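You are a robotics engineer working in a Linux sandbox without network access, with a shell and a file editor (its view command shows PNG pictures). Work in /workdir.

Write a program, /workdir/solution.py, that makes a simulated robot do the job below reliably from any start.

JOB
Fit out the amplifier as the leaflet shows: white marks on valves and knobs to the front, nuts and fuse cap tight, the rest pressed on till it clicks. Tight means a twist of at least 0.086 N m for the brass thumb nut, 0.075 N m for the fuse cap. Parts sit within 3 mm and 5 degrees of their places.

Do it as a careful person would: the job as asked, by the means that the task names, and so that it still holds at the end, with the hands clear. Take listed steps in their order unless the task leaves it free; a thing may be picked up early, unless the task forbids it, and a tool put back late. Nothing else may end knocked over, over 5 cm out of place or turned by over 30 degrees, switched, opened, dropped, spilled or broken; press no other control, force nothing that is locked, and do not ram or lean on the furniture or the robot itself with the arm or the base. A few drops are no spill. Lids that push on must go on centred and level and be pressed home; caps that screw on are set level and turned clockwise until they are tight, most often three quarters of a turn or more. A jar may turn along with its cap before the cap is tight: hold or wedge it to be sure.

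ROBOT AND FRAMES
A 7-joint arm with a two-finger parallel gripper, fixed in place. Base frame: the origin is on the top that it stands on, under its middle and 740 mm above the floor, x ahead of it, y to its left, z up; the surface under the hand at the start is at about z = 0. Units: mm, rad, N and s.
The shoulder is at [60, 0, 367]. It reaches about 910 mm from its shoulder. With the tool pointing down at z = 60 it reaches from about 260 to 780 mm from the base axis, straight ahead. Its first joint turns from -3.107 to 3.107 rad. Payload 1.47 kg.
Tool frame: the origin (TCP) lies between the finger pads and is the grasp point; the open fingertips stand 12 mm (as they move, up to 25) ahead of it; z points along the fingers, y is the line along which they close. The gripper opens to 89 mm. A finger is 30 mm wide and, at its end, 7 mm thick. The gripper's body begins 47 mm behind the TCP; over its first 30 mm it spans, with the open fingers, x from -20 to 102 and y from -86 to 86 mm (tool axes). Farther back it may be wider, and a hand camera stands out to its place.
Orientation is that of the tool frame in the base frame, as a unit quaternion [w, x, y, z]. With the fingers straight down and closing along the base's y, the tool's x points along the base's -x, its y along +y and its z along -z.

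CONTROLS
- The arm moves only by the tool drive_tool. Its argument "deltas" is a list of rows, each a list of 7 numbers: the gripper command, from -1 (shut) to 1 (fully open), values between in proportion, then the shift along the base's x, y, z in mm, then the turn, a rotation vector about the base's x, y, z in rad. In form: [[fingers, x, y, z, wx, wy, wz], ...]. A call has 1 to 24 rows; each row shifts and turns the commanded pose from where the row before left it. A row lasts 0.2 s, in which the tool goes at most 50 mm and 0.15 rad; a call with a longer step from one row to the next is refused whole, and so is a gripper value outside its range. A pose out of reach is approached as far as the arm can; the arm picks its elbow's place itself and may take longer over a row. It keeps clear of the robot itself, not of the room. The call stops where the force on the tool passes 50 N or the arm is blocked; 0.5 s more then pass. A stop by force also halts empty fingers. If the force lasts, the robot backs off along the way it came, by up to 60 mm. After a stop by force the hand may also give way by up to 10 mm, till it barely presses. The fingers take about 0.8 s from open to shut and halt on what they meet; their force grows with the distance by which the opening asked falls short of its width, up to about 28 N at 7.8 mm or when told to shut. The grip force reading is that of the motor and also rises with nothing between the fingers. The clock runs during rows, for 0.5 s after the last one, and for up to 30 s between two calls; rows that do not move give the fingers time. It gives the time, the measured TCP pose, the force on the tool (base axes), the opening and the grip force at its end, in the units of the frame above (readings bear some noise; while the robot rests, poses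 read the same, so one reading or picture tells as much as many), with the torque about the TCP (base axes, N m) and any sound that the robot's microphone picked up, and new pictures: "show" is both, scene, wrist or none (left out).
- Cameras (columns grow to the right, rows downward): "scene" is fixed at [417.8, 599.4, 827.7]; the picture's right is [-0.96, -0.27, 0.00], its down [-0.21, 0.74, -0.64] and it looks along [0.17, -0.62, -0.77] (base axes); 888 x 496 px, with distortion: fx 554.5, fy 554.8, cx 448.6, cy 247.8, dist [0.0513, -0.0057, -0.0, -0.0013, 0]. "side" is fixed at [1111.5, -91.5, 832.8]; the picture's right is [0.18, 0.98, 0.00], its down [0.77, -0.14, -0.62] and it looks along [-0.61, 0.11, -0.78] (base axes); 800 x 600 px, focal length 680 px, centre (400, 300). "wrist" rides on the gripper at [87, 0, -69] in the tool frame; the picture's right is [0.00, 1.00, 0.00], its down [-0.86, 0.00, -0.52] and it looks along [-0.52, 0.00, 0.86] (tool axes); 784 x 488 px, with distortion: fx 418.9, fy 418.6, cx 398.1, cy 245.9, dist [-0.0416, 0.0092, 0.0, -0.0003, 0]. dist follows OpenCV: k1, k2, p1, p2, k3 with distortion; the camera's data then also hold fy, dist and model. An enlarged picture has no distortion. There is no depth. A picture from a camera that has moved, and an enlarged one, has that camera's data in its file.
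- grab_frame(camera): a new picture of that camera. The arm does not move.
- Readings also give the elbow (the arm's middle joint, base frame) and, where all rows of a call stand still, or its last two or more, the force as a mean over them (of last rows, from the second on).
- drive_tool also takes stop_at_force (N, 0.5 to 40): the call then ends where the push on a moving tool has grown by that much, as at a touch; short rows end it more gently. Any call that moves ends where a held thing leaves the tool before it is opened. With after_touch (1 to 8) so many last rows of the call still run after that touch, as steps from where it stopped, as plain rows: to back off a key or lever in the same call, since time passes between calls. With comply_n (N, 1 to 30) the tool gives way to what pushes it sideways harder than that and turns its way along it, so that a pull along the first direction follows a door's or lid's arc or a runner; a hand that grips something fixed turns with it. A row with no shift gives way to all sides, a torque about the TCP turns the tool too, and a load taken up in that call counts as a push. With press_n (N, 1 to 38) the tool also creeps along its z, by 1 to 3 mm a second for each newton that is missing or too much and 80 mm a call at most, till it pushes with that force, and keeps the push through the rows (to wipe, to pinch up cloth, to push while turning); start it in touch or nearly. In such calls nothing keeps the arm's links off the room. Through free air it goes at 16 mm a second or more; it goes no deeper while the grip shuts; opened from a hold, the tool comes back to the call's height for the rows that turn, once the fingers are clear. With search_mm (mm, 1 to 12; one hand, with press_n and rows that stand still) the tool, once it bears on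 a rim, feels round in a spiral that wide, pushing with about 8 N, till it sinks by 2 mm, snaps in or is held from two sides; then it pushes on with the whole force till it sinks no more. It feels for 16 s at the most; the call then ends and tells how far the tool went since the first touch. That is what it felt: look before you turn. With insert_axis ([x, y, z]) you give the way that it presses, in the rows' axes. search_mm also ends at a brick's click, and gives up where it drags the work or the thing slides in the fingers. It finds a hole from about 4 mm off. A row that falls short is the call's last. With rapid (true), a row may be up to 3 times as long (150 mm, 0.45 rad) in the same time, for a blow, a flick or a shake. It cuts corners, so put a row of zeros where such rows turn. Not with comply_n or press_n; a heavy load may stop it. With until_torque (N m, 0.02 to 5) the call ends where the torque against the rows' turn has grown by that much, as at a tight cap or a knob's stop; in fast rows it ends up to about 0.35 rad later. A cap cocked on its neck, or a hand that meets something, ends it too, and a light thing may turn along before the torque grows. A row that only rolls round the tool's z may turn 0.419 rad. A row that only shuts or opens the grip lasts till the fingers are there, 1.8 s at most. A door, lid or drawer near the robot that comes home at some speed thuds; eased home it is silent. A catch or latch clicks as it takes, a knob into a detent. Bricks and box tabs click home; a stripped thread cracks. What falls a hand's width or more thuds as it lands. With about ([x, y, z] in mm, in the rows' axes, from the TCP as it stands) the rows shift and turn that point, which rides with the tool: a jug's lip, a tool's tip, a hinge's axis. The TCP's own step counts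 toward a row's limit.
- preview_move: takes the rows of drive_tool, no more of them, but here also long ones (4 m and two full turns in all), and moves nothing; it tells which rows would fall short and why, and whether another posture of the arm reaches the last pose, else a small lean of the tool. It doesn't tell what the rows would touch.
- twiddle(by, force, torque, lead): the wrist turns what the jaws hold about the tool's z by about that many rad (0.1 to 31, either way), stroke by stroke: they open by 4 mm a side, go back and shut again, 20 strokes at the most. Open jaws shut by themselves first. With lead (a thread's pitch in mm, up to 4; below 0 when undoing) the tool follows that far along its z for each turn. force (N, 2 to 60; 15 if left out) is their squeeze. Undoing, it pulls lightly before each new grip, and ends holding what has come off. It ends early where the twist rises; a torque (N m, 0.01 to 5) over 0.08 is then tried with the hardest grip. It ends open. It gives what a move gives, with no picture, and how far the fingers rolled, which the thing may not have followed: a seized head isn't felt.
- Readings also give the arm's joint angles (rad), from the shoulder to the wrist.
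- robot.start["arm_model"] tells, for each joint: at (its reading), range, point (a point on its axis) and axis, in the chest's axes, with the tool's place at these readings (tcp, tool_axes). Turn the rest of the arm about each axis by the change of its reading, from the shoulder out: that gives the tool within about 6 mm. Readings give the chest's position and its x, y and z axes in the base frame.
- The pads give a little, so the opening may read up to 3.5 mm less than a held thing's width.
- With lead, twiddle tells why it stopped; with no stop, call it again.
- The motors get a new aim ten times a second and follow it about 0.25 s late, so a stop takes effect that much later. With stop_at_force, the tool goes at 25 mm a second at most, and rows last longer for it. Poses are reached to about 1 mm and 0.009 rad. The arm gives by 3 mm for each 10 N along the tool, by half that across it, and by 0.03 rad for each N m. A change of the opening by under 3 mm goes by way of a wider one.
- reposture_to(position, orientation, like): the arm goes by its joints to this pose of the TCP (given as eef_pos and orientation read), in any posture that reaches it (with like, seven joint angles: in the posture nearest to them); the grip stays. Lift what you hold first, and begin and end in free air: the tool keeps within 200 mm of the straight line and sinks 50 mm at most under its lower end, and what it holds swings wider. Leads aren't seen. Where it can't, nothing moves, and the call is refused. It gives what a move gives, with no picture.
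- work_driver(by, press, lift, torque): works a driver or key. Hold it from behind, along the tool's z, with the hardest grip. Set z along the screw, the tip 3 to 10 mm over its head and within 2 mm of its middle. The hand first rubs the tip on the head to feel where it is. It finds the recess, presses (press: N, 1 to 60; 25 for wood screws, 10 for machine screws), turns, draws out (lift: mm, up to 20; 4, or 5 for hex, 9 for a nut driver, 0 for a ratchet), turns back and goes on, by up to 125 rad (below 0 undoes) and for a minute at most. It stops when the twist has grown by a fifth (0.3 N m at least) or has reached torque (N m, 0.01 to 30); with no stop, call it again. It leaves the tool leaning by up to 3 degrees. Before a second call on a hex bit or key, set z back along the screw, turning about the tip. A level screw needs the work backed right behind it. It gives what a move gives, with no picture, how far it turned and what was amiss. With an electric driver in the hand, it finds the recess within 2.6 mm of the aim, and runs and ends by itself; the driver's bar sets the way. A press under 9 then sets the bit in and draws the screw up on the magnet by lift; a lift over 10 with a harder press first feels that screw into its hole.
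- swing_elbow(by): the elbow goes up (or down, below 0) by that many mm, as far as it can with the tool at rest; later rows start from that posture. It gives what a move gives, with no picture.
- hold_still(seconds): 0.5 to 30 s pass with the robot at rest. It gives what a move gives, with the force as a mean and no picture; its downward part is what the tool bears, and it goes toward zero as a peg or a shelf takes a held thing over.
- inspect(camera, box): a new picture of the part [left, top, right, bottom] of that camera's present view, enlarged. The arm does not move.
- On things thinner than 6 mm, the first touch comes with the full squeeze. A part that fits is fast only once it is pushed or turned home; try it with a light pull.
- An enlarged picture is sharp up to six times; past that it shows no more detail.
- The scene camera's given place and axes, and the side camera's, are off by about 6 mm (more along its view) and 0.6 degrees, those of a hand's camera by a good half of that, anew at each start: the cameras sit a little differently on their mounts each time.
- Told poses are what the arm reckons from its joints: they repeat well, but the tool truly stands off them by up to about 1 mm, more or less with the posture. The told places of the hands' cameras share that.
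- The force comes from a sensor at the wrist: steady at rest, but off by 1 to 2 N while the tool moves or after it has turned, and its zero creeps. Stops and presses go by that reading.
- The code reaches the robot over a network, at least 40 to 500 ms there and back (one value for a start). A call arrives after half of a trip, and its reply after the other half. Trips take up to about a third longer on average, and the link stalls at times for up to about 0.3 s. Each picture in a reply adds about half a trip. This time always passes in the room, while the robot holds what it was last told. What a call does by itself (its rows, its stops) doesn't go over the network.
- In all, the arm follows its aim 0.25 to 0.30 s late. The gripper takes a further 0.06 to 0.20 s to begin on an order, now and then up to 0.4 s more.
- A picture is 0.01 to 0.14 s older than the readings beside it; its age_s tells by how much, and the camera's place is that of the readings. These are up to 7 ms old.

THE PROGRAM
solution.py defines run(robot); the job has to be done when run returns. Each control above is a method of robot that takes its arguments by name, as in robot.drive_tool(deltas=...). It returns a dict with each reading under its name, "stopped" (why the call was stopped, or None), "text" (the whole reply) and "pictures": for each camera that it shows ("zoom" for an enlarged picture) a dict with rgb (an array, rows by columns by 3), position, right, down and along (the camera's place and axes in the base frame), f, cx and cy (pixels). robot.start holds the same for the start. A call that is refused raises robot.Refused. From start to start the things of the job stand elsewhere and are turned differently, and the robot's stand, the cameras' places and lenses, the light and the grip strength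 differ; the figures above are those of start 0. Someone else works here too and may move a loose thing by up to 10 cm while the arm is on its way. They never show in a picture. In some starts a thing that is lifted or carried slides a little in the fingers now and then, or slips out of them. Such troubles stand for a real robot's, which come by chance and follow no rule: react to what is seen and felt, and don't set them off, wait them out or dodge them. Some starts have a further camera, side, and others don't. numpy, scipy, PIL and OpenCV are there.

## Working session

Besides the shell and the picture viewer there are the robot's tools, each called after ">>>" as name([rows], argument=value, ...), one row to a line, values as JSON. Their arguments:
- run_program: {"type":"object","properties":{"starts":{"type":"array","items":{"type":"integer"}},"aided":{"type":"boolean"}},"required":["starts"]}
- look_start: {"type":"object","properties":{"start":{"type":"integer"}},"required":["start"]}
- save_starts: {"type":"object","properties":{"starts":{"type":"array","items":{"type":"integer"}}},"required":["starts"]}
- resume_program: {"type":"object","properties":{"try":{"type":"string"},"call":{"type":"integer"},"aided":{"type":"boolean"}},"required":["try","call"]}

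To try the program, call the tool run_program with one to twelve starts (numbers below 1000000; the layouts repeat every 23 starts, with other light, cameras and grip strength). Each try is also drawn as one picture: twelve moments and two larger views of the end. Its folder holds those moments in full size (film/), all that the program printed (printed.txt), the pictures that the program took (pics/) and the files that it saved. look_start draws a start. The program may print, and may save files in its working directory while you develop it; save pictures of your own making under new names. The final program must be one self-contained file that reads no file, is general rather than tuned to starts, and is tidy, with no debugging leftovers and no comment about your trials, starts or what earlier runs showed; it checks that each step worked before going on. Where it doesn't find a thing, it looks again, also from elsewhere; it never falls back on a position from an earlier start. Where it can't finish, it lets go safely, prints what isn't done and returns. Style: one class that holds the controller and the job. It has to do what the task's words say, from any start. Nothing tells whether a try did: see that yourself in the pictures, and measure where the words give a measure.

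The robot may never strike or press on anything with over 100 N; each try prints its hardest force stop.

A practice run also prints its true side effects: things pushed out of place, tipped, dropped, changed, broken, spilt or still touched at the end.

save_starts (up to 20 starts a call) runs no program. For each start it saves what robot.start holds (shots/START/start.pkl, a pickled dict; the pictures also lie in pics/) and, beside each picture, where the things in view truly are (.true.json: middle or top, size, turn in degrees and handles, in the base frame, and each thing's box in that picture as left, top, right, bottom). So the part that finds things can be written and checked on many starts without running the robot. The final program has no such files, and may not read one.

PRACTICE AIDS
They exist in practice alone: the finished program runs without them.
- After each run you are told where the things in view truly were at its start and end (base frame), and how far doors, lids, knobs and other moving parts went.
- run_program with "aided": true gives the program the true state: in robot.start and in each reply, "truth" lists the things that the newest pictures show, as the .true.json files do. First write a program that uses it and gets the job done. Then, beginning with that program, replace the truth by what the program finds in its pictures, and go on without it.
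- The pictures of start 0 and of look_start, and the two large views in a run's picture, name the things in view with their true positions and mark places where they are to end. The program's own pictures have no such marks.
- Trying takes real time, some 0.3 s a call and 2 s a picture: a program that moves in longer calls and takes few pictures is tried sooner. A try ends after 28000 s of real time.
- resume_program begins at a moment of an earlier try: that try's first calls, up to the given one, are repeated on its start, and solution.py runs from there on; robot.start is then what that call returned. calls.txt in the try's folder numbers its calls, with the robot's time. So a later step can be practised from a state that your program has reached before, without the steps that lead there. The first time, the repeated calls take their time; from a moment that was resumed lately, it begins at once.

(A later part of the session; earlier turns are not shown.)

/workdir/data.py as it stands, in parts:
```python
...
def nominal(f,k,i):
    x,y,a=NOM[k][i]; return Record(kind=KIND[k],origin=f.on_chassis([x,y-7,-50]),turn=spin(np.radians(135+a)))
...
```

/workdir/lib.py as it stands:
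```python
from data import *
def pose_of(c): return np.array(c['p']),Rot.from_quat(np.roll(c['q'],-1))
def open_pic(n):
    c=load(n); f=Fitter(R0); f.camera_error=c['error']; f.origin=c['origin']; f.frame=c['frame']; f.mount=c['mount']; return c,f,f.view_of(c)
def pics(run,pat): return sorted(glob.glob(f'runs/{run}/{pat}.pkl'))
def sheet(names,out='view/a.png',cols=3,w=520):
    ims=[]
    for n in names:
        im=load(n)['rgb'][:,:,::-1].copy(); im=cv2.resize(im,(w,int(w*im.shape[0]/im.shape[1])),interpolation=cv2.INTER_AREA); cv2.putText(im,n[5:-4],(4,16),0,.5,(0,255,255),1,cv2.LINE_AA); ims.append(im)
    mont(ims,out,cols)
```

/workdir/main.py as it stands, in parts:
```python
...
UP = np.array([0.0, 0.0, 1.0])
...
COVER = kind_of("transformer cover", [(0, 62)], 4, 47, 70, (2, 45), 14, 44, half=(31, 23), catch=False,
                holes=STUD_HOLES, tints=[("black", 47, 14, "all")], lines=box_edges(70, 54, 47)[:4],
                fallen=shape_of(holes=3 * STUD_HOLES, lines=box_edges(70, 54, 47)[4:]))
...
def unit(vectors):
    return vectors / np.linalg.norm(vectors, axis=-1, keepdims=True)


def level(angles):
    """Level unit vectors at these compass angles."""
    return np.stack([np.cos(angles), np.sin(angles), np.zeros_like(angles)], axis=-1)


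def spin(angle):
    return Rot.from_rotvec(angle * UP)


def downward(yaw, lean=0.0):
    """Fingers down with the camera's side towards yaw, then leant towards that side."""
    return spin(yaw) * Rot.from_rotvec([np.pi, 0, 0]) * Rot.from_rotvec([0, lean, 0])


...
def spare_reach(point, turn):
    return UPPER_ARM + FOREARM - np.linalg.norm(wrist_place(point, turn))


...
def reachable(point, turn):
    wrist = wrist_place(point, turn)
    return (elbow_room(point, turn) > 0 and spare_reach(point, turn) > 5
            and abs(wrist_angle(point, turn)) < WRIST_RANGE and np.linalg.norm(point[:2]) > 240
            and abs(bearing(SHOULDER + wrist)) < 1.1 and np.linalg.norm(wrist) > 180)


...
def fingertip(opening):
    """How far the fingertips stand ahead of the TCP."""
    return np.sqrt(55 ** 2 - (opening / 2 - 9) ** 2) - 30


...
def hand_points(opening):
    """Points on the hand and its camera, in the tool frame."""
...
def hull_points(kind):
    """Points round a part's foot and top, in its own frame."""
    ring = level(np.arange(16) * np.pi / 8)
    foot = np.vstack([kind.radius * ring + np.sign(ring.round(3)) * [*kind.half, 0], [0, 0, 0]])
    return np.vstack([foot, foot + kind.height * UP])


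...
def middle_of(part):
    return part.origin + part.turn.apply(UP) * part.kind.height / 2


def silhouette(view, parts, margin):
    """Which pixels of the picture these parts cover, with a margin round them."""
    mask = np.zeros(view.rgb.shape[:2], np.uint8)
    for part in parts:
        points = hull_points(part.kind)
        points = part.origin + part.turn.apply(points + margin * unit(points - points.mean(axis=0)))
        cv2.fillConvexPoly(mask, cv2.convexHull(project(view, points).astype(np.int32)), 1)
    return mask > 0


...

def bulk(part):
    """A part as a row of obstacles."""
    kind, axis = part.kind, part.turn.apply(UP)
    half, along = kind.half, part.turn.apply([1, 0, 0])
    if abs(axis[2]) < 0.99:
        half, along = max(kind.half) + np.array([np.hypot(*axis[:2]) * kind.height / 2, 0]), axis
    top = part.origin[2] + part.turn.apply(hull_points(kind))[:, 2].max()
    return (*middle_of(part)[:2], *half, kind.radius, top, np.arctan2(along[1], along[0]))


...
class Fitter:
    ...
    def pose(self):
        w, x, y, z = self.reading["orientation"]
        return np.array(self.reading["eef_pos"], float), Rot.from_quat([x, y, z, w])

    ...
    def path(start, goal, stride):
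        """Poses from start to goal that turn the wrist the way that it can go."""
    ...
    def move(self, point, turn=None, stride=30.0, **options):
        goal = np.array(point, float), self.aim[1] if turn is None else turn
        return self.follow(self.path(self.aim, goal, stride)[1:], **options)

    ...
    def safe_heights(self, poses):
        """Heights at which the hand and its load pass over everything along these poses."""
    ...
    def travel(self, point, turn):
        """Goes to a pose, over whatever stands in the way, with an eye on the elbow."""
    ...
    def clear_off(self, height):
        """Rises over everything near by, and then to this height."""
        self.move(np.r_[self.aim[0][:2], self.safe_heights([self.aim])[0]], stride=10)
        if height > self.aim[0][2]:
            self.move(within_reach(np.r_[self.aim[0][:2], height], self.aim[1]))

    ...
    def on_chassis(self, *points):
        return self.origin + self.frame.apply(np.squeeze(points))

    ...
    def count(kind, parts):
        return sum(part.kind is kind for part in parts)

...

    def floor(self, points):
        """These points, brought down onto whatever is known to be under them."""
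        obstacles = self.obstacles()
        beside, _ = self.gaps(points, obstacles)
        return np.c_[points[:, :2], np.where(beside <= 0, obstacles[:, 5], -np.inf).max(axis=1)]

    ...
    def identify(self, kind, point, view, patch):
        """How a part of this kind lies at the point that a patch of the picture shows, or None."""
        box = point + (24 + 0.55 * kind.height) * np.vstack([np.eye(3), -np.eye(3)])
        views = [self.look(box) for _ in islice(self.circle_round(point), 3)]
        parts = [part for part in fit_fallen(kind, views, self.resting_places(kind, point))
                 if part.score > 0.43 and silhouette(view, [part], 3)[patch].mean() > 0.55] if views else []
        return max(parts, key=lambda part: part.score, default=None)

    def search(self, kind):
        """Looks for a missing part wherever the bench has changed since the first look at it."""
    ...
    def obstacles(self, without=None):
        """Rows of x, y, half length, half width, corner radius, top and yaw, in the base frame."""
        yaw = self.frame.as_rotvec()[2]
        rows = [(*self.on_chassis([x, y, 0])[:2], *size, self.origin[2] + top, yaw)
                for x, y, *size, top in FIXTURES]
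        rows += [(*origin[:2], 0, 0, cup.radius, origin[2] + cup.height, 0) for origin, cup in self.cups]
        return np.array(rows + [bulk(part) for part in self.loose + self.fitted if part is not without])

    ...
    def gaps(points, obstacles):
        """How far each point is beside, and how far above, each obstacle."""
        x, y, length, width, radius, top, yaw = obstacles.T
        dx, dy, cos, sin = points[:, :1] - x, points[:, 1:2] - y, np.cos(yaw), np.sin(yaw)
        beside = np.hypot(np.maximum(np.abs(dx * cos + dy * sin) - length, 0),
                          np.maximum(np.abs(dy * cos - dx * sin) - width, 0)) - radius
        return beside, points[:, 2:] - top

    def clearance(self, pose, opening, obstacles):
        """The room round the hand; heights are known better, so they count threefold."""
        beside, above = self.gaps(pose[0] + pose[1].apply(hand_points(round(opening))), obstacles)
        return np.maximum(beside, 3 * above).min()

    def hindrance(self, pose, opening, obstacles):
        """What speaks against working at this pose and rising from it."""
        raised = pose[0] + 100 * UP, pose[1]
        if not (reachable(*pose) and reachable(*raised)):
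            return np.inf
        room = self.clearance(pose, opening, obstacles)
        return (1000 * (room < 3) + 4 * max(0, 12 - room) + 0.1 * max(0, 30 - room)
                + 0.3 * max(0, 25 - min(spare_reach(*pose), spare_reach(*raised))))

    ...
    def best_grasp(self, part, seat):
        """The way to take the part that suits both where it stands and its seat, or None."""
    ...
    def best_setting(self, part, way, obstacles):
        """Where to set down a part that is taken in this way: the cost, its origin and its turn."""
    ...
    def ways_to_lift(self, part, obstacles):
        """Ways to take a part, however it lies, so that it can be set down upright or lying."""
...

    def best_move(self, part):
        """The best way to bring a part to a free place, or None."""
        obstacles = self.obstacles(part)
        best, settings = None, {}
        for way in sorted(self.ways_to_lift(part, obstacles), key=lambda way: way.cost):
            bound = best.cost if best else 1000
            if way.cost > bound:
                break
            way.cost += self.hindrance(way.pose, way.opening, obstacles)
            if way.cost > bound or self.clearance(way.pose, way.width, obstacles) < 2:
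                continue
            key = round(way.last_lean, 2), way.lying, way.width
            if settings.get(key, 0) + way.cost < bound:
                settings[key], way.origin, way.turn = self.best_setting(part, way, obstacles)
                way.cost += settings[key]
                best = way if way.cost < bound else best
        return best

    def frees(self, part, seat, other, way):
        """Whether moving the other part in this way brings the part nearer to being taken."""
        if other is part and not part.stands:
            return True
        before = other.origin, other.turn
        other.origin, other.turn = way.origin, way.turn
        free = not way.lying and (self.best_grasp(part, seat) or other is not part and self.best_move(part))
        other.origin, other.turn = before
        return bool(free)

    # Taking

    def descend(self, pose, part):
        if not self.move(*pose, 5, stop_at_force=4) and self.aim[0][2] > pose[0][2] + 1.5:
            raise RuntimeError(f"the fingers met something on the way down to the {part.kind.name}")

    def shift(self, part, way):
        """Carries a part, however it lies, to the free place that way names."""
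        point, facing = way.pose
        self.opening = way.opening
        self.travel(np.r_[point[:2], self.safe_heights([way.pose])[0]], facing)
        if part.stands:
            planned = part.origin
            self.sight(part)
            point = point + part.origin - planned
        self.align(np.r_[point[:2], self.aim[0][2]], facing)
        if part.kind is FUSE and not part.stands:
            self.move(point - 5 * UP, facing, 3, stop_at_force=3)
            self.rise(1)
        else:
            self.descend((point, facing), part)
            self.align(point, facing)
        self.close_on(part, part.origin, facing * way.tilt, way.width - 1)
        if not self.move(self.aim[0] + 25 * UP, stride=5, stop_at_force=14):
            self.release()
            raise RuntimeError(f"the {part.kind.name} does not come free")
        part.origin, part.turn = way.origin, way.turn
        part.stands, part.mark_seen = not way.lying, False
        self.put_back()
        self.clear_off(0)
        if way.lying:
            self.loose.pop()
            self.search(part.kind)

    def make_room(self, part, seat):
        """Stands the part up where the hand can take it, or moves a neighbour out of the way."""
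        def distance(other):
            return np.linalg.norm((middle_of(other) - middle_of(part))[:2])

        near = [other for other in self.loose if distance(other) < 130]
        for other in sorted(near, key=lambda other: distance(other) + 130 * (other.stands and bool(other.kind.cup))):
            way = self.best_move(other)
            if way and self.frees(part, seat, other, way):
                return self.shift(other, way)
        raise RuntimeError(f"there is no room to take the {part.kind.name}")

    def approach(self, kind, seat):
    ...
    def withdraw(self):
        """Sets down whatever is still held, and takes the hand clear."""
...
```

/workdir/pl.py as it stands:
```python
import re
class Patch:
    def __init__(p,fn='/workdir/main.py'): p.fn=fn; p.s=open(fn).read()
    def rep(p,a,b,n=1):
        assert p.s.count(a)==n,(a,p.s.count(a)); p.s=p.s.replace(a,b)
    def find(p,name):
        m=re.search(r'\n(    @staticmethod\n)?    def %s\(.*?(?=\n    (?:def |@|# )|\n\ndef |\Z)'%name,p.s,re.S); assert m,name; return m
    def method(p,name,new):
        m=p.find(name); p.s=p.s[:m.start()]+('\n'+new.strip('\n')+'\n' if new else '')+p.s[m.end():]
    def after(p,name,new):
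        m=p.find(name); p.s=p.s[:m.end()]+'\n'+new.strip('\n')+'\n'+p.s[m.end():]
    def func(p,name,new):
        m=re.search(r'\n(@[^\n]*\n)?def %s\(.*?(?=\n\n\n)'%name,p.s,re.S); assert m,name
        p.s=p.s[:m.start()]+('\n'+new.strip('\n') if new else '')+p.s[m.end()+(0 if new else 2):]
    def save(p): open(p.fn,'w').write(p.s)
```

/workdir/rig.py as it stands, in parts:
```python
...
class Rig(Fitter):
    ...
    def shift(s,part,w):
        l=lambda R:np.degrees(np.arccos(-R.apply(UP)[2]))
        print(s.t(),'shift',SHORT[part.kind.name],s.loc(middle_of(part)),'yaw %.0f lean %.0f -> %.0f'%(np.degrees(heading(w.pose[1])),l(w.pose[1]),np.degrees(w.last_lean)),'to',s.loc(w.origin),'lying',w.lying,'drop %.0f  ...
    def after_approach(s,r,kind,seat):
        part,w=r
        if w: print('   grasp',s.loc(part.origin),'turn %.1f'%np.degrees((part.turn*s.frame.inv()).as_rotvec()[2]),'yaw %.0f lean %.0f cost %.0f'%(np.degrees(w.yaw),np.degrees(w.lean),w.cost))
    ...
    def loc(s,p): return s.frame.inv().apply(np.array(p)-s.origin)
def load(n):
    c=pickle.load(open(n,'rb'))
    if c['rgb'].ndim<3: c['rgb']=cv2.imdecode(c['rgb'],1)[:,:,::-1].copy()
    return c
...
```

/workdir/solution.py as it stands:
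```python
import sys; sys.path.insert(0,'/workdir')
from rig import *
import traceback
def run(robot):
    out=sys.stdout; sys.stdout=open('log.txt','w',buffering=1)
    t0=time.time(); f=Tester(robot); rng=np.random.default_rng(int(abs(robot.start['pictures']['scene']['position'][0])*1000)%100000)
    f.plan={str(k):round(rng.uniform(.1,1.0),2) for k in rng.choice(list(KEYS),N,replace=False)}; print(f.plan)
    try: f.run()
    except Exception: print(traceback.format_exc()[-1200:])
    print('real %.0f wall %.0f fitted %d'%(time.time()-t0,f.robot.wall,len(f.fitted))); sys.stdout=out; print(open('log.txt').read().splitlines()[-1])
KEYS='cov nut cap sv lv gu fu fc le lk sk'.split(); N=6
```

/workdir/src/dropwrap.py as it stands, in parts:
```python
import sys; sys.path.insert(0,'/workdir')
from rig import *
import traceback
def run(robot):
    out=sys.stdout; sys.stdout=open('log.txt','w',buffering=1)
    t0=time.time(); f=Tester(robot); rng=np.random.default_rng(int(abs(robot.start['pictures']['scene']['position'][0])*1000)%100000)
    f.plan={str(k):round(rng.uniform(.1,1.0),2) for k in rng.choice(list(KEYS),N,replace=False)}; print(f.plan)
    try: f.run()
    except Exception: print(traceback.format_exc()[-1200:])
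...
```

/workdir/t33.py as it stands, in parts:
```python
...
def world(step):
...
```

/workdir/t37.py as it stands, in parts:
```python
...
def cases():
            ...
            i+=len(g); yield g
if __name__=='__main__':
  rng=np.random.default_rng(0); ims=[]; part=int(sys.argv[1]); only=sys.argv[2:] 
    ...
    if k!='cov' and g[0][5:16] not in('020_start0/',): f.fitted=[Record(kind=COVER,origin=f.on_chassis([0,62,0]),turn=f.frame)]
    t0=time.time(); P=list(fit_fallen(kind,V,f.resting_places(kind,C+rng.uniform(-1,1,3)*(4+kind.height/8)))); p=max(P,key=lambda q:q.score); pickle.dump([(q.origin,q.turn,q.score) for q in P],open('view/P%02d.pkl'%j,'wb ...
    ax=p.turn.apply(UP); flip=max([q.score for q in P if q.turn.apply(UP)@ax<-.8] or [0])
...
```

```bash
cd /workdir && sed -n 1,16p t33.py; cat > t44.py <<'E'
from t37 import *
import t33
order=[SHORT[k.name] for k in LEAFLET for _ in k.seats]
def fallen_cases():
    last=None
    for j,g in enumerate(cases()):
        k=g[0].split('_')[-2]; step=order.index(k)+(k==last and order.count(k)>1); last=k
        if not os.path.exists('view/P%02d.pkl'%j): continue
        o,t,s=max(pickle.load(open('view/P%02d.pkl'%j,'rb')),key=lambda e:e[2])
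        yield j,k,step,o,t
def setup(k,step,o,t):
    f=t33.world(step); f=f[0] if isinstance(f,tuple) else f
    kind=KIND[k]; x,y=kind.seats[step-order.index(k)]; seat=f.on_chassis([x,y,kind.rest])
    f.cups=[(nominal(f,q,i).origin,KIND[q].cup) for q,i in [('sv',0),('sv',1),('lv',0),('lv',1),('fu',0)]]
    for p in f.loose: p.stands=True; p.mark_seen=False
    p=min([p for p in f.loose if p.kind is kind],key=lambda p:np.linalg.norm(p.origin-seat)); p.origin,p.turn,p.stands=o,t,False
    return f,p,seat
if __name__=='__main__':
  for j,k,step,o,t in fallen_cases():
    if j%2!=int(sys.argv[1]): continue
    f,p,seat=setup(k,step,o,t); t0=time.time(); w=f.best_move(p)
    print(j,k,f.frame.inv().apply(middle_of(p)-f.origin).round(),f.frame.inv().apply(t.apply(UP)).round(1),w and ('cost %.0f'%w.cost,w.lying),'%.0fs'%(time.time()-t0),flush=True)
E
(OMP_NUM_THREADS=1 python3 t44.py 0 > o0.txt &  OMP_NUM_THREADS=1 python3 t44.py 1 > o1.txt; wait); cat o0.txt o1.txt | sort -n | tr -s ' '
```

```text
from lib import *
import sys
def world(step):
    f=Fitter(R0); f.origin=np.array([500.4,-15.2,62.]); f.frame=spin(np.radians(135))
    order=[('cov',0),('nut',0),('nut',1),('cap',0),('cap',1),('sv',0),('sv',1),('lv',0),('lv',1),('gu',0),('gu',1),('fu',0),('fc',0),('le',0),('lk',0),('sk',0)]
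    for j,(k,i) in enumerate(order):
        p=nominal(f,k,i); p.mark_seen=True; seat=f.on_chassis([*p.kind.seats[i],p.kind.rest])
        if j<step:
            f.fitted.append(Record(kind=p.kind,origin=seat,turn=f.frame))
            if p.kind.cup: f.cups.append((p.origin,p.kind.cup))
        else: f.loose.append(p)
        if j==step: target,goal=p,seat
    return f,target,goal,order[step]
def moved(f,part,rng):
    ob=f.obstacles(part)[2:]
    while True:
0 cov [-102. 163. -27.] [ 0. -0.3 -0.9] ('cost 488', True) 1s
1 nut [-196. 78. -44.] [-0. 0. 1.] ('cost 44', False) 2s
2 nut [-1. 62. 50.] [-0. 0. 1.] ('cost 67', False) 2s
3 cap [-60. 168. -37.] [-0.7 0.1 0.7] None 2s
4 cap [80. 62. 21.] [-0.9 0. 0.4] ('cost 64', False) 1s
5 sv [-68. -4. 37.] [-0.5 -0. 0.9] ('cost 27', False) 0s
6 sv [54. 1. 28.] [-1. 0.1 -0.1] ('cost 116', False) 0s
7 gu [-158. -3. -8.] [ 0.4 -0. 0.9] ('cost 39', False) 0s
8 gu [157. -8. -8.] [-0.4 -0.1 0.9] ('cost 38', False) 0s
9 fu [-143. -73. -48.] [-0.7 -0.7 -0.1] None 0s
10 fc [-222. -96. -39.] [0. 0. 1.] ('cost 16', False) 1s
11 le [-190. -107. -43.] [-0. -0. 1.] None 3s
12 lk [ 32. -63. 8.] [-0. 0. 1.] ('cost 43', False) 2s
13 sk [169. -80. -43.] [-0. -0. 1.] ('cost 21', False) 1s
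14 cov [-167. 75. -27.] [ 0. -0. 1.] ('cost 48', False) 2s
15 nut [-22. 62. 59.] [ 0. -0. 1.] ('cost 53', False) 3s
16 nut [-6. 65. 48.] [-0.1 -0. 1. ] ('cost 91', False) 3s
17 cap [-109. 139. -36.] [ 0.7 0.7 -0.1] ('cost 540', True) 1s
18 cap [65. 57. 22.] [-0.9 -0.1 -0.4] ('cost 460', True) 3s
19 sv [-68. -1. 37.] [-0.4 0. 0.9] ('cost 25', False) 0s
20 sv [170. 42. -35.] [-0.2 -1. -0. ] None 0s
21 lv [169. -77. -34.] [-0. -1. 0.] ('cost 98', False) 0s
22 gu [-163. -66. -27.] [ 0.5 -0.9 0. ] None 1s
23 gu [189. -3. -4.] [-0. 0. -1.] ('cost 489', True) 0s
24 fc [-230. -117. -39.] [-0.8 -0.6 -0. ] ('cost 425', True) 1s
25 sk [203. -75. -39.] [ 0.1 1. -0. ] ('cost 140', False) 0s
26 cov [-55. 53. 42.] [ 1. 0.1 -0.3] ('cost 104', False) 0s
27 nut [-97. 62. 17.] [-0.9 -0.3 0.3] ('cost 96', False) 0s
28 sv [180. 58. -33.] [-0.3 0.9 -0. ] ('cost 451', True) 3s
29 lv [-194. 36. -33.] [-0.9 0.3 -0. ] ('cost 75', False) 0s
30 lv [ 21. -35. 17.] [-1. 0.2 0. ] None 2s
31 gu [-175. -35. -27.] [-0.8 -0.5 0. ] ('cost 75', False) 0s
32 gu [195. -44. -26.] [-1. 0. 0.] ('cost 98', False) 0s
33 fu [-142. -98. -46.] [ 0.5 -0.8 0. ] ('cost 547', True) 0s
34 fc [-184. -84. -37.] [0. 0. 1.] ('cost 22', False) 2s
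35 le [-183. -82. -17.] [-0. -0. 1.] ('cost 51', False) 2s
36 lk [ -20. -165. -39.] [-0. -0. 1.] ('cost 24', False) 2s
37 sk [162. -59. -28.] [1. 0.1 0.2] ('cost 67', False) 1s
38 cov [-51. 62. 39.] [ 1. 0. -0.3] ('cost 110', False) 0s
39 nut [ 19. 180. -29.] [-0.4 -0.2 0.9] None 0s
40 sv [-91. 0. 41.] [ 0. -0. 1.] ('cost 11', False) 1s
41 sv [61. 34. 19.] [-0.6 0.8 -0.2] None 1s
42 lv [-248. -75. -35.] [-1. -0.1 -0. ] ('cost 468', True) 1s
43 lv [192. 47. -35.] [ 1. 0.1 -0. ] ('cost 454', True) 2s
44 gu [-93. -1. 44.] [ 0. 0. -1.] ('cost 523', True) 1s
45 gu [349. -10. -28.] [ 1. -0.1 0. ] ('cost 428', True) 0s
46 fu [-165. -72. -47.] [-1. 0.1 0.1] ('cost 520', True) 1s
47 sk [111. -65. 9.] [-0. -0. 1.] ('cost 25', False) 2s
```

```bash
cd /workdir && cat > t45.py <<'E'
from t44 import *
C=[c for c in fallen_cases() if c[0] in (9,20,22,30,41)]
f0=setup('sv',5,np.zeros(3),spin(0))[0]
t=Rot.from_euler('ZXZ',[np.radians(135+180),np.radians(94),0]); C.append((99,'sv',5,f0.on_chassis([-151.3,47.2,-34.7])-41*t.apply(UP),t))
for j,k,step,o,t in C:
    f,p,seat=setup(k,step,o,t); ob=f.obstacles(p); W=list(f.ways_to_lift(p,ob)); out=[]
    for m in (10,4):
        R=[(min(f.clearance(w.pose,w.width+m,ob),f.clearance(w.pose,w.width,ob)),w) for w in W if reachable(*w.pose)]
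        if R:
            r,w=max(R,key=lambda e:e[0]); b,a=f.gaps(w.pose[0]+w.pose[1].apply(hand_points(round(w.width+m))),ob); g=np.maximum(b,3*a); i=np.unravel_index(g.argmin(),g.shape)
            out.append((m,round(r,1),hand_points(round(w.width+m))[i[0]].round(),f.frame.inv().apply(np.r_[ob[i[1]][:2],ob[i[1]][5]]-f.origin).round()))
    print(j,k,len(W),out)
E
OMP_NUM_THREADS=1 python3 t45.py | tr -s ' '
```

```text
9 fu 173 [(10, np.float64(1.6), array([-16., -15., 25.]), array([ 0., -7., -50.])), (4, np.float64(2.0), array([-16., 5., 25.]), array([ 0., -7., -50.]))]
20 sv 1331 [(10, np.float64(5.6), array([ 8., 72., -36.]), array([90., 62., 48.])), (4, np.float64(7.2), array([ 8., 69., -35.]), array([90., 62., 48.]))]
22 gu 1174 [(10, np.float64(-3.1), array([16., 34., 22.]), array([-0., 8., 0.])), (4, np.float64(-1.9), array([16., 32., 23.]), array([-0., 8., 0.]))]
30 lv 1828 [(10, np.float64(-3.4), array([-16., -21., -16.]), array([-31., 0., 82.])), (4, np.float64(-1.3), array([16., 25., 24.]), array([31., 0., 82.]))]
41 sv 1425 [(10, np.float64(0.3), array([16., 26., 24.]), array([90., 62., 48.])), (4, np.float64(1.2), array([-16., -16., 25.]), array([-0., 8., 0.]))]
99 sv 924 [(10, np.float64(-5.0), array([100., 0., -90.]), array([-22., 390., 20.])), (4, np.float64(-5.0), array([100., 0., -90.]), array([-22., 390., 20.]))]
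```

```bash
cd /workdir && python3 - <<'E'
from pl import *
p=Patch()
p.rep("""        return max(parts, key=lambda part: part.score, default=None)
""","""        for part in parts:
            hull = part.origin + part.turn.apply(hull_points(kind))
            part.origin[2] += max(0, self.floor(hull)[:, 2].min() - hull[:, 2].min())
        return max(parts, key=lambda part: part.score, default=None)
""")
p.method('hindrance','''
    def hindrance(self, pose, opening, obstacles, least=3.0):
        """What speaks against working at this pose and rising from it; 1000 or more rules it out."""
        raised = pose[0] + 100 * UP, pose[1]
        if not (reachable(*pose) and reachable(*raised)):
            return np.inf
        room = self.clearance(pose, opening, obstacles)
        return (1000 * (room < least) + 100 * (room < 3) + 4 * max(0, 12 - room) + 0.1 * max(0, 30 - room)
                + 0.3 * max(0, 25 - min(spare_reach(*pose), spare_reach(*raised))))
''')
p.method('best_move','''
    def best_move(self, part):
        """The best way to bring a part to a free place, or None."""
        obstacles = self.obstacles(part)
        best, settings = None, {}
        for way in sorted(self.ways_to_lift(part, obstacles), key=lambda way: way.cost):
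            bound = best.cost if best else 1000
            if way.cost > bound:
                break
            cost, way.opening = min((self.hindrance(way.pose, opening, obstacles, 0.5) + cost, opening)
                                    for opening, cost in ((way.opening, 0), (way.opening - 5, 40)))
            way.cost += cost
            if way.cost > bound or self.clearance(way.pose, way.width, obstacles) < 0.5:
                continue
            key = round(way.last_lean, 2), way.lying, way.width
            if settings.get(key, 0) + way.cost < bound:
                settings[key], way.origin, way.turn = self.best_setting(part, way, obstacles)
                way.cost += settings[key]
                best = way if way.cost < bound else best
        return best

    def best_push(self, part):
        """The pose and the stroke with which shut fingers push a fallen part along to more room."""
        obstacles, middle = self.obstacles(part), middle_of(part)
        hull = part.origin + part.turn.apply(hull_points(part.kind))
        lengthwise = np.arctan2(*part.turn.apply(UP)[1::-1])
        for length, course in product((25, 50, 75, 100, 125), (lengthwise, lengthwise + np.pi)):
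            ahead, strokes = level(course), np.outer(np.linspace(0, length, 6), level(course))
            beside, above = self.gaps(np.vstack(hull + strokes[:, None]), obstacles)
            if (beside[above < -4] < -3).any() or np.ptp(self.floor(middle + strokes)[:, 2]) > 1:
                continue
            behind = middle + (((hull - middle) @ ahead).min() - 20) * ahead
            behind[2] = max(hull[:, 2].min() + 1.5, middle[2] - 7)
            turns = [downward(course + i * np.pi / 2, lean) for i in range(4) for lean in (0, 0.3, -0.3)]
            poses = [(behind + aside * np.cross(UP, ahead) - fingertip(0) * turn.apply(UP), turn)
                     for turn, aside in product(turns, (0, 6, -6))]
            costs = [max(self.hindrance((point + stroke, turn), 0, obstacles, 0.5) for stroke in strokes)
                     for point, turn in poses]
            if min(costs) < 1000:
                with supposing(part, part.origin + strokes[-1], part.turn):
                    if self.best_move(part):
                        return poses[np.argmin(costs)], strokes[-1] + 6 * ahead
        return None
''')
p.method('frees','''
    def frees(self, part, seat, other, way):
        """Whether moving the other part in this way brings the part nearer to being taken."""
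        if other is part and not part.stands:
            return True
        with supposing(other, way.origin, way.turn):
            return not way.lying and (self.best_grasp(part, seat) or other is not part and self.best_move(part))
''')
p.rep("def bulk(part):",'''@contextmanager
def supposing(part, origin, turn):
    """Takes a part to be at another place for a while."""
    before = part.origin, part.turn
    part.origin, part.turn = origin, turn
    yield
    part.origin, part.turn = before


def bulk(part):''')
p.rep("import re\n","import re\nfrom contextlib import contextmanager\n")
p.rep("""        if way.lying:
            self.loose.pop()
            self.search(part.kind)
""","""        if way.lying:
            self.find_again(part)

    def push(self, part, pose, stroke):
        """Pushes a fallen part along with shut fingers."""
        self.opening = 0.0
        self.travel(np.r_[pose[0][:2], self.safe_heights([pose])[0]], pose[1])
        self.descend(pose, part)
        self.move(pose[0] + stroke, stride=5, stop_at_force=6)
        self.move(self.aim[0] - 5 * unit(stroke))
        self.clear_off(self.aim[0][2] + 60)
        self.find_again(part)

    def find_again(self, part):
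        self.loose = [other for other in self.loose if other is not part]
        self.search(part.kind)
""")
p.rep("""        raise RuntimeError(f"there is no room to take the {part.kind.name}")
""","""        push = None if part.stands else self.best_push(part)
        if not push:
            raise RuntimeError(f"there is no room to take the {part.kind.name}")
        return self.push(part, *push)
""")
p.save()
s=open('rig.py').read()
s=s.replace("    def after_approach(","    def push(s,part,pose,stroke):\n        print(s.t(),'push',s.loc(pose[0]),s.frame.inv().apply(stroke)); super().push(part,pose,stroke)\n    def after_approach(")
open('rig.py','w').write(s)
E
cat > t45.py <<'E'
from t44 import *
C=[c for c in fallen_cases() if c[0] in (9,20,22,30,41)]
f0=setup('sv',5,np.zeros(3),spin(0))[0]
t=Rot.from_euler('ZXZ',[np.radians(135+180),np.radians(94),0]); C.append((99,'sv',5,f0.on_chassis([-151.3,47.2,-34.7])-41*t.apply(UP),t))
rng=np.random.default_rng(0)
for k,step in [('sv',5),('sv',6),('lv',7),('lv',8),('gu',9),('gu',10),('cap',3),('fu',11)]:
  for y in (-30,30):
    K=KIND[k]; t=Rot.from_euler('ZXZ',[np.radians(135+180*rng.integers(2)),np.radians(90),0]); sd=-1 if step in(5,7,9,11) else 1
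    C.append((y,k,step,f0.on_chassis([sd*(129+K.radius),y,-50+K.radius])-K.height/2*t.apply(UP),t))
for j,k,step,o,t in C[int(sys.argv[1])::2]:
    f,p,seat=setup(k,step,o,t); hull=o+t.apply(hull_points(p.kind)); p.origin[2]+=max(0,f.floor(hull)[:,2].min()-hull[:,2].min()); t0=time.time()
    w=f.best_move(p); u=None if w else f.best_push(p)
    print(j,k,step,w and ('cost %.0f'%w.cost,w.lying),u and f.frame.inv().apply(u[1]).round(),'%.0fs'%(time.time()-t0))
E
(OMP_NUM_THREADS=1 python3 t45.py 0 > o0.txt &  OMP_NUM_THREADS=1 python3 t45.py 1 > o1.txt; wait); cat o0.txt o1.txt | tr -s ' '
```

```text
9 fu 11 ('cost 505', True) None 0s
22 gu 9 ('cost 72', False) None 0s
41 sv 6 ('cost 85', False) None 0s
20 sv 6 ('cost 87', False) None 0s  File "<stdin>", line 85
    ""","""        if way.lying:
        ^^^^^^^^^^^^^^^^^^^^^^^^
SyntaxError: invalid syntax. Perhaps you forgot a comma?
Traceback (most recent call last):
  File "/workdir/t45.py", line 12, in <module>
    w=f.best_move(p); u=None if w else f.best_push(p)
                                       ^^^^^^^^^^^
AttributeError: 'Fitter' object has no attribute 'best_push'
Traceback (most recent call last):
  File "/workdir/t45.py", line 12, in <module>
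    w=f.best_move(p); u=None if w else f.best_push(p)
                                       ^^^^^^^^^^^
AttributeError: 'Fitter' object has no attribute 'best_push'
```

```bash
cd /workdir && cat > pt.py <<'E'
from pl import *
p=Patch()
p.rep("""        return max(parts, key=lambda part: part.score, default=None)
""","""        for part in parts:
            hull = part.origin + part.turn.apply(hull_points(kind))
            part.origin[2] += max(0, self.floor(hull)[:, 2].min() - hull[:, 2].min())
        return max(parts, key=lambda part: part.score, default=None)
""")
p.rep("""    def floor(self, points):
        \"\"\"These points, brought down onto whatever is known to be under them.\"\"\"
        obstacles = self.obstacles()""","""    def floor(self, points, without=None):
        \"\"\"These points, brought down onto whatever is known to be under them.\"\"\"
        obstacles = self.obstacles(without)""")
p.method('hindrance','''
    def hindrance(self, pose, opening, obstacles, least=3.0):
        """What speaks against working at this pose and rising from it; 1000 or more rules it out."""
        raised = pose[0] + 100 * UP, pose[1]
        if not (reachable(*pose) and reachable(*raised)):
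            return np.inf
        room = self.clearance(pose, opening, obstacles)
        return (1000 * (room < least) + 100 * (room < 3) + 4 * max(0, 12 - room) + 0.1 * max(0, 30 - room)
                + 0.3 * max(0, 25 - min(spare_reach(*pose), spare_reach(*raised))))
''')
p.method('best_move','''
    def best_move(self, part):
        """The best way to bring a part to a free place, or None."""
        obstacles = self.obstacles(part)
        best, settings = None, {}
        for way in sorted(self.ways_to_lift(part, obstacles), key=lambda way: way.cost):
            bound = best.cost if best else 1000
            if way.cost > bound:
                break
            cost, way.opening = min((self.hindrance(way.pose, opening, obstacles, 0.5) + cost, opening)
                                    for opening, cost in ((way.opening, 0), (way.opening - 5, 40)))
            way.cost += cost
            if way.cost > bound or self.clearance(way.pose, way.width, obstacles) < 0.5:
                continue
            key = round(way.last_lean, 2), way.lying, way.width
            if settings.get(key, 0) + way.cost < bound:
                settings[key], way.origin, way.turn = self.best_setting(part, way, obstacles)
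                way.cost += settings[key]
                best = way if way.cost < bound else best
        return best

    def best_push(self, part):
        """The pose and the stroke with which shut fingers push a fallen part along to more room."""
        obstacles, middle = self.obstacles(part), middle_of(part)
        hull = part.origin + part.turn.apply(hull_points(part.kind))
        lengthwise = np.arctan2(*part.turn.apply(UP)[1::-1])
        for length, course in product((25, 50, 75, 100, 125), (lengthwise, lengthwise + np.pi)):
            ahead, strokes = level(course), np.outer(np.linspace(0, length, 6), level(course))
            beside, above = self.gaps(np.vstack(hull + strokes[:, None]), obstacles)
            if (beside[above < -4] < -3).any() or np.ptp(self.floor(middle + strokes, part)[:, 2]) > 1:
                continue
            behind = middle + (((hull - middle) @ ahead).min() - 20) * ahead
            behind[2] = max(hull[:, 2].min() + 1.5, middle[2] - 7)
            turns = [downward(course + i * np.pi / 2, lean) for i in range(4) for lean in (0, 0.3, -0.3)]
            poses = [(behind + aside * np.cross(UP, ahead) - fingertip(0) * turn.apply(UP), turn)
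                     for turn, aside in product(turns, (0, 6, -6, 12, -12))]
            costs = [max(self.hindrance((point + stroke, turn), 0, obstacles, 0.5) for stroke in strokes)
                     for point, turn in poses]
            if min(costs) < 1000:
                with supposing(part, part.origin + strokes[-1], part.turn):
                    if self.best_move(part):
                        return poses[np.argmin(costs)], strokes[-1] + 10 * ahead
        return None
''')
p.method('frees','''
    def frees(self, part, seat, other, way):
        """Whether moving the other part in this way brings the part nearer to being taken."""
        if other is part and not part.stands:
            return True
        with supposing(other, way.origin, way.turn):
            return not way.lying and (self.best_grasp(part, seat) or other is not part and self.best_move(part))
''')
p.rep("def bulk(part):",'''@contextmanager
def supposing(part, origin, turn):
    """Takes a part to be at another place for a while."""
    before = part.origin, part.turn
    part.origin, part.turn = origin, turn
    yield
    part.origin, part.turn = before


def bulk(part):''')
p.rep("import re\n","import re\nfrom contextlib import contextmanager\n")
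p.rep('''        if way.lying:
            self.loose.pop()
            self.search(part.kind)
''','''        if way.lying:
            self.find_again(part)

    def push(self, part, pose, stroke):
        """Pushes a fallen part along with shut fingers."""
        self.opening = 0.0
        self.travel(np.r_[pose[0][:2], self.safe_heights([pose])[0]], pose[1])
        self.descend(pose, part)
        self.move(pose[0] + stroke, stride=5, stop_at_force=6)
        self.move(self.aim[0] - 5 * unit(stroke))
        self.clear_off(self.aim[0][2] + 60)
        self.find_again(part)

    def find_again(self, part):
        self.loose = [other for other in self.loose if other is not part]
        self.search(part.kind)
''')
p.rep("""        raise RuntimeError(f"there is no room to take the {part.kind.name}")
""","""        push = None if part.stands else self.best_push(part)
        if not push:
            raise RuntimeError(f"there is no room to take the {part.kind.name}")
        return self.push(part, *push)
""")
p.save()
s=open('rig.py').read()
s=s.replace("    def after_approach(","    def push(s,part,pose,stroke):\n        print(s.t(),'push',s.loc(pose[0]),s.frame.inv().apply(stroke)); super().push(part,pose,stroke)\n    def after_approach(")
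open('rig.py','w').write(s)
E
python3 pt.py && sed -i 's/f.floor(hull)/f.floor(hull,p)/' t45.py && (OMP_NUM_THREADS=1 python3 t45.py 0 > o0.txt &  OMP_NUM_THREADS=1 python3 t45.py 1 > o1.txt; wait); cat o0.txt o1.txt | tr -s ' '
```

```text
9 fu 11 ('cost 517', True) None 0s
22 gu 9 None [ 16. -31. 0.] 2s
41 sv 6 ('cost 691', True) None 2s
-30 sv 5 None [ -0. -85. 0.] 11s
-30 sv 6 None [ -0. -85. 0.] 9s
-30 lv 7 None [ 0. -35. 0.] 3s
-30 lv 8 None [ 0. -35. 0.] 3s
-30 gu 9 None [ 0. -35. 0.] 2s
-30 gu 10 None [ -0. -110. 0.] 8s
-30 cap 3 None [ -0. -60. 0.] 9s
-30 fu 11 None None 2s
20 sv 6 ('cost 671', True) None 1s
30 lv 8 None None 3s
99 sv 5 None [ 0. 60. 0.] 7s
30 sv 5 None [ 0. 85. 0.] 9s
30 sv 6 None None 8s
30 lv 7 None [-0. 85. 0.] 12s
30 lv 8 None [-0. 85. 0.] 11s
30 gu 9 None [ 0. 60. 0.] 5s
30 gu 10 None [ 0. 60. 0.] 3s
30 cap 3 None [ 0. 85. 0.] 8s
30 fu 11 None None 2s
```

```bash
cd /workdir && cat >> rig.py <<'E'
    def recover(s,kind):
        s.tries+=1
        if s.tries>3: raise KeyError
        super().recover(kind)
    def carry_out(s,kind,seat):
        s.tries=0
        try: super().carry_out(kind,seat)
        except (KeyError,RuntimeError):
            print('GIVEN UP',kind.name); s.withdraw(); s.fitted.append(Record(kind=kind,origin=seat,turn=s.frame))
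            if kind is COVER: raise RuntimeError('cover')
            s.loose=[p for p in s.loose if p.stands]
E
sed -i 's/N=6/N=4/' src/dropwrap.py; cp src/dropwrap.py solution.py; python3 -c "import rig"
```

```text
(no output)
```

>>> run_program(starts=[4,5,7,13,23,26], aided=true)

```text
start 4: the program ran to its end; ended at 2882 s after 1441 calls; force stops 0; side effects: none; picture: runs/029_start4/film.png
truly, at the start (base frame, mm): transformer cover middle [583.0, -215.0, 36.0], turned 138.0 degrees; long fuse middle [711.0, -74.0, 28.0], turned 135.0 degrees; brass thumb nut middle [640.0, -279.0, 19.0], turned 135.0 degrees; blue can capacitor middle [297.0, 64.0, 36.0], turned 135.0 degrees; small valve middle [636.0, -148.0, 53.0], turned 170.0 degrees; large valve middle [687.0, -199.0, 64.0], turned 114.0 degrees; valve guard middle [750.0, -254.0, 50.0], turned 135.0 degrees; brass thumb nut middle [679.0, -318.0, 19.0], turned 135.0 degrees; blue can capacitor middle [244.0, 117.0, 36.0], turned 135.0 degrees; small valve middle [368.0, 120.0, 53.0], turned 85.0 degrees; large valve middle [317.0, 171.0, 64.0], turned 165.0 degrees; valve guard middle [262.0, 233.0, 50.0], turned 135.0 degrees; fuse cap middle [757.0, -120.0, 24.0], turned 135.0 degrees; red lamp lens middle [803.0, -166.0, 20.0], turned 135.0 degrees; large volume knob middle [435.0, 202.0, 22.0], turned 175.0 degrees; small input knob middle [382.0, 255.0, 21.0], turned 110.0 degrees
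truly, at the end (base frame, mm): transformer cover middle [457.0, -59.0, 86.0], turned 135.0 degrees; long fuse middle [606.0, -45.0, 78.0], turned 151.0 degrees; brass thumb nut middle [472.0, -75.0, 116.0], turned -136.0 degrees; blue can capacitor middle [520.0, -123.0, 86.0], turned 125.0 degrees; small valve middle [522.0, -37.0, 103.0], turned 135.0 degrees; large valve middle [564.0, -79.0, 114.0], turned 135.0 degrees; valve guard middle [564.0, -79.0, 100.0], turned 141.0 degrees; brass thumb nut middle [441.0, -44.0, 116.0], turned -150.0 degrees; blue can capacitor middle [393.0, 4.0, 86.0], turned 5.0 degrees; small valve middle [479.0, 6.0, 103.0], turned 135.0 degrees; large valve middle [437.0, 48.0, 114.0], turned 136.0 degrees; valve guard middle [615.0, 75.0, 34.0], turned 143.0 degrees; fuse cap middle [607.0, -45.0, 86.0], turned 173.0 degrees; red lamp lens middle [573.0, -15.0, 77.0], turned -150.0 degrees; large volume knob middle [539.0, 23.0, 75.0], turned 135.0 degrees; small input knob middle [489.0, 72.0, 74.0], turned 135.0 degrees
real 4572 wall 38 fitted 16

start 5: the program ran to its end; ended at 1123 s after 890 calls; force stops 0; side effects: none; picture: runs/029_start5/film.png
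truly, at the start (base frame, mm): transformer cover middle [583.0, -215.0, 36.0], turned 138.0 degrees; long fuse middle [711.0, -74.0, 28.0], turned 135.0 degrees; brass thumb nut middle [640.0, -279.0, 19.0], turned 135.0 degrees; blue can capacitor middle [297.0, 64.0, 36.0], turned 135.0 degrees; small valve middle [636.0, -148.0, 53.0], turned 170.0 degrees; large valve middle [687.0, -199.0, 64.0], turned 114.0 degrees; valve guard middle [750.0, -254.0, 50.0], turned 135.0 degrees; brass thumb nut middle [679.0, -318.0, 19.0], turned 135.0 degrees; blue can capacitor middle [244.0, 117.0, 36.0], turned 135.0 degrees; small valve middle [368.0, 120.0, 53.0], turned 85.0 degrees; large valve middle [317.0, 171.0, 64.0], turned 165.0 degrees; valve guard middle [262.0, 233.0, 50.0], turned 135.0 degrees; fuse cap middle [757.0, -120.0, 24.0], turned 135.0 degrees; red lamp lens middle [803.0, -166.0, 20.0], turned 135.0 degrees; large volume knob middle [435.0, 202.0, 22.0], turned 175.0 degrees; small input knob middle [382.0, 255.0, 21.0], turned 110.0 degrees
truly, at the end (base frame, mm): transformer cover middle [458.0, -59.0, 86.0], turned 135.0 degrees; long fuse middle [606.0, -45.0, 78.0], turned 153.0 degrees; brass thumb nut middle [472.0, -75.0, 116.0], turned -136.0 degrees; blue can capacitor middle [520.0, -123.0, 86.0], turned 125.0 degrees; small valve middle [523.0, -37.0, 103.0], turned 135.0 degrees; large valve middle [564.0, -79.0, 114.0], turned 134.0 degrees; valve guard middle [564.0, -79.0, 100.0], turned -103.0 degrees; brass thumb nut middle [441.0, -44.0, 116.0], turned -166.0 degrees; blue can capacitor middle [393.0, 4.0, 86.0], turned 5.0 degrees; small valve middle [479.0, 7.0, 103.0], turned 135.0 degrees; large valve middle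 [437.0, 48.0, 114.0], turned 136.0 degrees; valve guard middle [437.0, 48.0, 100.0], turned -175.0 degrees; fuse cap middle [653.0, -67.0, 24.0], turned 149.0 degrees; red lamp lens middle [576.0, -14.0, 70.0], turned -16.0 degrees; large volume knob middle [539.0, 23.0, 75.0], turned 135.0 degrees; small input knob middle [489.0, 72.0, 74.0], turned 134.0 degrees
/workdir/rig.py:58: RuntimeWarning: invalid value encountered in arccos
  l=lambda R:np.degrees(np.arccos(-R.apply(UP)[2]))
real 1917 wall 44 fitted 16

start 7: the program ran to its end; ended at 2624 s after 1593 calls; force stops 0; side effects: none; picture: runs/029_start7/film.png
truly, at the start (base frame, mm): transformer cover middle [583.0, -215.0, 36.0], turned 138.0 degrees; long fuse middle [711.0, -74.0, 28.0], turned 135.0 degrees; brass thumb nut middle [640.0, -279.0, 19.0], turned 135.0 degrees; blue can capacitor middle [297.0, 64.0, 36.0], turned 135.0 degrees; small valve middle [636.0, -148.0, 53.0], turned 170.0 degrees; large valve middle [687.0, -199.0, 64.0], turned 114.0 degrees; valve guard middle [750.0, -254.0, 50.0], turned 135.0 degrees; brass thumb nut middle [679.0, -318.0, 19.0], turned 135.0 degrees; blue can capacitor middle [244.0, 117.0, 36.0], turned 135.0 degrees; small valve middle [368.0, 120.0, 53.0], turned 85.0 degrees; large valve middle [317.0, 171.0, 64.0], turned 165.0 degrees; valve guard middle [262.0, 233.0, 50.0], turned 135.0 degrees; fuse cap middle [757.0, -120.0, 24.0], turned 135.0 degrees; red lamp lens middle [803.0, -166.0, 20.0], turned 135.0 degrees; large volume knob middle [435.0, 202.0, 22.0], turned 175.0 degrees; small input knob middle [382.0, 255.0, 21.0], turned 110.0 degrees
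truly, at the end (base frame, mm): transformer cover middle [457.0, -59.0, 86.0], turned 135.0 degrees; brass thumb nut middle [472.0, -75.0, 116.0], turned -136.0 degrees; blue can capacitor middle [393.0, 4.0, 86.0], turned -161.0 degrees; small valve middle [522.0, -37.0, 103.0], turned 135.0 degrees; large valve middle [564.0, -79.0, 114.0], turned 134.0 degrees; valve guard middle [564.0, -79.0, 100.0], turned -115.0 degrees; brass thumb nut middle [441.0, -44.0, 116.0], turned -152.0 degrees; blue can capacitor middle [520.0, -123.0, 86.0], turned 7.0 degrees; small valve middle [478.0, 7.0, 103.0], turned 135.0 degrees; large valve middle [437.0, 48.0, 114.0], turned 136.0 degrees; valve guard middle [437.0, 48.0, 100.0], turned -175.0 degrees; fuse cap middle [606.0, -45.0, 86.0], turned 155.0 degrees; red lamp lens middle [575.0, -14.0, 70.0], turned 45.0 degrees; large volume knob middle [680.0, -310.0, 30.0], turned 135.0 degrees; small input knob middle [489.0, 72.0, 74.0], turned 135.0 degrees; amplifier chassis middle [495.0, -21.0, 65.0], turned 135.0 degrees
real 3768 wall 72 fitted 16

start 13: the program ran to its end; ended at 353 s after 194 calls; force stops 0; side effects: none; picture: runs/029_start13/film.png
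truly, at the start (base frame, mm): transformer cover middle [583.0, -215.0, 36.0], turned 138.0 degrees; long fuse middle [711.0, -74.0, 28.0], turned 135.0 degrees; brass thumb nut middle [640.0, -279.0, 19.0], turned 135.0 degrees; blue can capacitor middle [297.0, 64.0, 36.0], turned 135.0 degrees; small valve middle [636.0, -148.0, 53.0], turned 170.0 degrees; large valve middle [687.0, -199.0, 64.0], turned 114.0 degrees; valve guard middle [750.0, -254.0, 50.0], turned 135.0 degrees; brass thumb nut middle [679.0, -318.0, 19.0], turned 135.0 degrees; blue can capacitor middle [244.0, 117.0, 36.0], turned 135.0 degrees; small valve middle [368.0, 120.0, 53.0], turned 85.0 degrees; large valve middle [317.0, 171.0, 64.0], turned 165.0 degrees; valve guard middle [262.0, 233.0, 50.0], turned 135.0 degrees; fuse cap middle [757.0, -120.0, 24.0], turned 135.0 degrees; red lamp lens middle [803.0, -166.0, 20.0], turned 135.0 degrees; large volume knob middle [435.0, 202.0, 22.0], turned 175.0 degrees; small input knob middle [382.0, 255.0, 21.0], turned 110.0 degrees
truly, at the end (base frame, mm): transformer cover middle [550.0, 36.0, 86.0], turned 138.0 degrees; long fuse middle [711.0, -74.0, 28.0], turned 135.0 degrees; brass thumb nut middle [640.0, -279.0, 19.0], turned 135.0 degrees; blue can capacitor middle [297.0, 64.0, 36.0], turned 135.0 degrees; small valve middle [636.0, -148.0, 53.0], turned 170.0 degrees; large valve middle [687.0, -199.0, 64.0], turned 114.0 degrees; valve guard middle [750.0, -254.0, 50.0], turned 135.0 degrees; brass thumb nut middle [679.0, -318.0, 19.0], turned 135.0 degrees; blue can capacitor middle [244.0, 117.0, 36.0], turned 135.0 degrees; small valve middle [368.0, 120.0, 53.0], turned 85.0 degrees; large valve middle [317.0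, 171.0, 64.0], turned 165.0 degrees; valve guard middle [262.0, 233.0, 50.0], turned 135.0 degrees; fuse cap middle [757.0, -120.0, 24.0], turned 135.0 degrees; red lamp lens middle [803.0, -166.0, 20.0], turned 135.0 degrees; large volume knob middle [435.0, 202.0, 22.0], turned 175.0 degrees; small input knob middle [382.0, 255.0, 21.0], turned 110.0 degrees
real 557 wall 28 fitted 1

start 23: the program ran to its end; ended at 2017 s after 1182 calls; force stops 0; side effects: none; picture: runs/029_start23/film.png
truly, at the start (base frame, mm): transformer cover middle [583.0, -215.0, 36.0], turned 138.0 degrees; long fuse middle [711.0, -74.0, 28.0], turned 135.0 degrees; brass thumb nut middle [640.0, -279.0, 19.0], turned 135.0 degrees; blue can capacitor middle [297.0, 64.0, 36.0], turned 135.0 degrees; small valve middle [636.0, -148.0, 53.0], turned 170.0 degrees; large valve middle [687.0, -199.0, 64.0], turned 114.0 degrees; valve guard middle [750.0, -254.0, 50.0], turned 135.0 degrees; brass thumb nut middle [679.0, -318.0, 19.0], turned 135.0 degrees; blue can capacitor middle [244.0, 117.0, 36.0], turned 135.0 degrees; small valve middle [368.0, 120.0, 53.0], turned 85.0 degrees; large valve middle [317.0, 171.0, 64.0], turned 165.0 degrees; valve guard middle [262.0, 233.0, 50.0], turned 135.0 degrees; fuse cap middle [757.0, -120.0, 24.0], turned 135.0 degrees; red lamp lens middle [803.0, -166.0, 20.0], turned 135.0 degrees; large volume knob middle [435.0, 202.0, 22.0], turned 175.0 degrees; small input knob middle [382.0, 255.0, 21.0], turned 110.0 degrees
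truly, at the end (base frame, mm): transformer cover middle [456.0, -59.0, 86.0], turned -45.0 degrees; long fuse middle [607.0, -45.0, 78.0], turned 135.0 degrees; brass thumb nut middle [472.0, -75.0, 116.0], turned -141.0 degrees; blue can capacitor middle [520.0, -123.0, 86.0], turned 38.0 degrees; small valve middle [522.0, -37.0, 103.0], turned 135.0 degrees; large valve middle [564.0, -79.0, 114.0], turned 135.0 degrees; valve guard middle [564.0, -79.0, 100.0], turned 134.0 degrees; brass thumb nut middle [441.0, -44.0, 116.0], turned -147.0 degrees; blue can capacitor middle [393.0, 4.0, 86.0], turned 5.0 degrees; small valve middle [479.0, 6.0, 103.0], turned 135.0 degrees; large valve middle [437.0, 48.0, 114.0], turned 135.0 degrees; valve guard middle [437.0, 48.0, 100.0], turned 95.0 degrees; fuse cap middle [607.0, -45.0, 86.0], turned 155.0 degrees; red lamp lens middle [575.0, -14.0, 70.0], turned 44.0 degrees; large volume knob middle [679.0, -313.0, 30.0], turned 135.0 degrees; small input knob middle [489.0, 72.0, 74.0], turned 135.0 degrees
real 3201 wall 142 fitted 16

start 26: the program ran to its end; ended at 2615 s after 1476 calls; force stops 0; side effects: none; picture: runs/029_start26/film.png
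truly, at the start (base frame, mm): transformer cover middle [583.0, -215.0, 36.0], turned 138.0 degrees; long fuse middle [711.0, -74.0, 28.0], turned 135.0 degrees; brass thumb nut middle [640.0, -279.0, 19.0], turned 135.0 degrees; blue can capacitor middle [297.0, 64.0, 36.0], turned 135.0 degrees; small valve middle [636.0, -148.0, 53.0], turned 170.0 degrees; large valve middle [687.0, -199.0, 64.0], turned 114.0 degrees; valve guard middle [750.0, -254.0, 50.0], turned 135.0 degrees; brass thumb nut middle [679.0, -318.0, 19.0], turned 135.0 degrees; blue can capacitor middle [244.0, 117.0, 36.0], turned 135.0 degrees; small valve middle [368.0, 120.0, 53.0], turned 85.0 degrees; large valve middle [317.0, 171.0, 64.0], turned 165.0 degrees; valve guard middle [262.0, 233.0, 50.0], turned 135.0 degrees; fuse cap middle [757.0, -120.0, 24.0], turned 135.0 degrees; red lamp lens middle [803.0, -166.0, 20.0], turned 135.0 degrees; large volume knob middle [435.0, 202.0, 22.0], turned 175.0 degrees; small input knob middle [382.0, 255.0, 21.0], turned 110.0 degrees
truly, at the end (base frame, mm): transformer cover middle [457.0, -59.0, 86.0], turned 135.0 degrees; long fuse middle [607.0, -45.0, 78.0], turned 135.0 degrees; brass thumb nut middle [472.0, -75.0, 116.0], turned -176.0 degrees; blue can capacitor middle [521.0, -123.0, 86.0], turned 125.0 degrees; small valve middle [532.0, -90.0, 79.0], turned -16.0 degrees; large valve middle [566.0, -77.0, 116.0], turned 135.0 degrees; valve guard middle [570.0, -73.0, 125.0], turned -120.0 degrees; brass thumb nut middle [441.0, -44.0, 116.0], turned -133.0 degrees; blue can capacitor middle [393.0, 4.0, 86.0], turned 5.0 degrees; small valve middle [523.0, -38.0, 105.0], turned 136.0 degrees; large valve middle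 [437.0, 48.0, 114.0], turned 136.0 degrees; valve guard middle [437.0, 48.0, 100.0], turned -175.0 degrees; fuse cap middle [639.0, -83.0, 23.0], turned -167.0 degrees; red lamp lens middle [576.0, -14.0, 70.0], turned 30.0 degrees; large volume knob middle [539.0, 23.0, 75.0], turned 135.0 degrees; small input knob middle [489.0, 72.0, 74.0], turned 138.0 degrees
real 3944 wall 58 fitted 16
```

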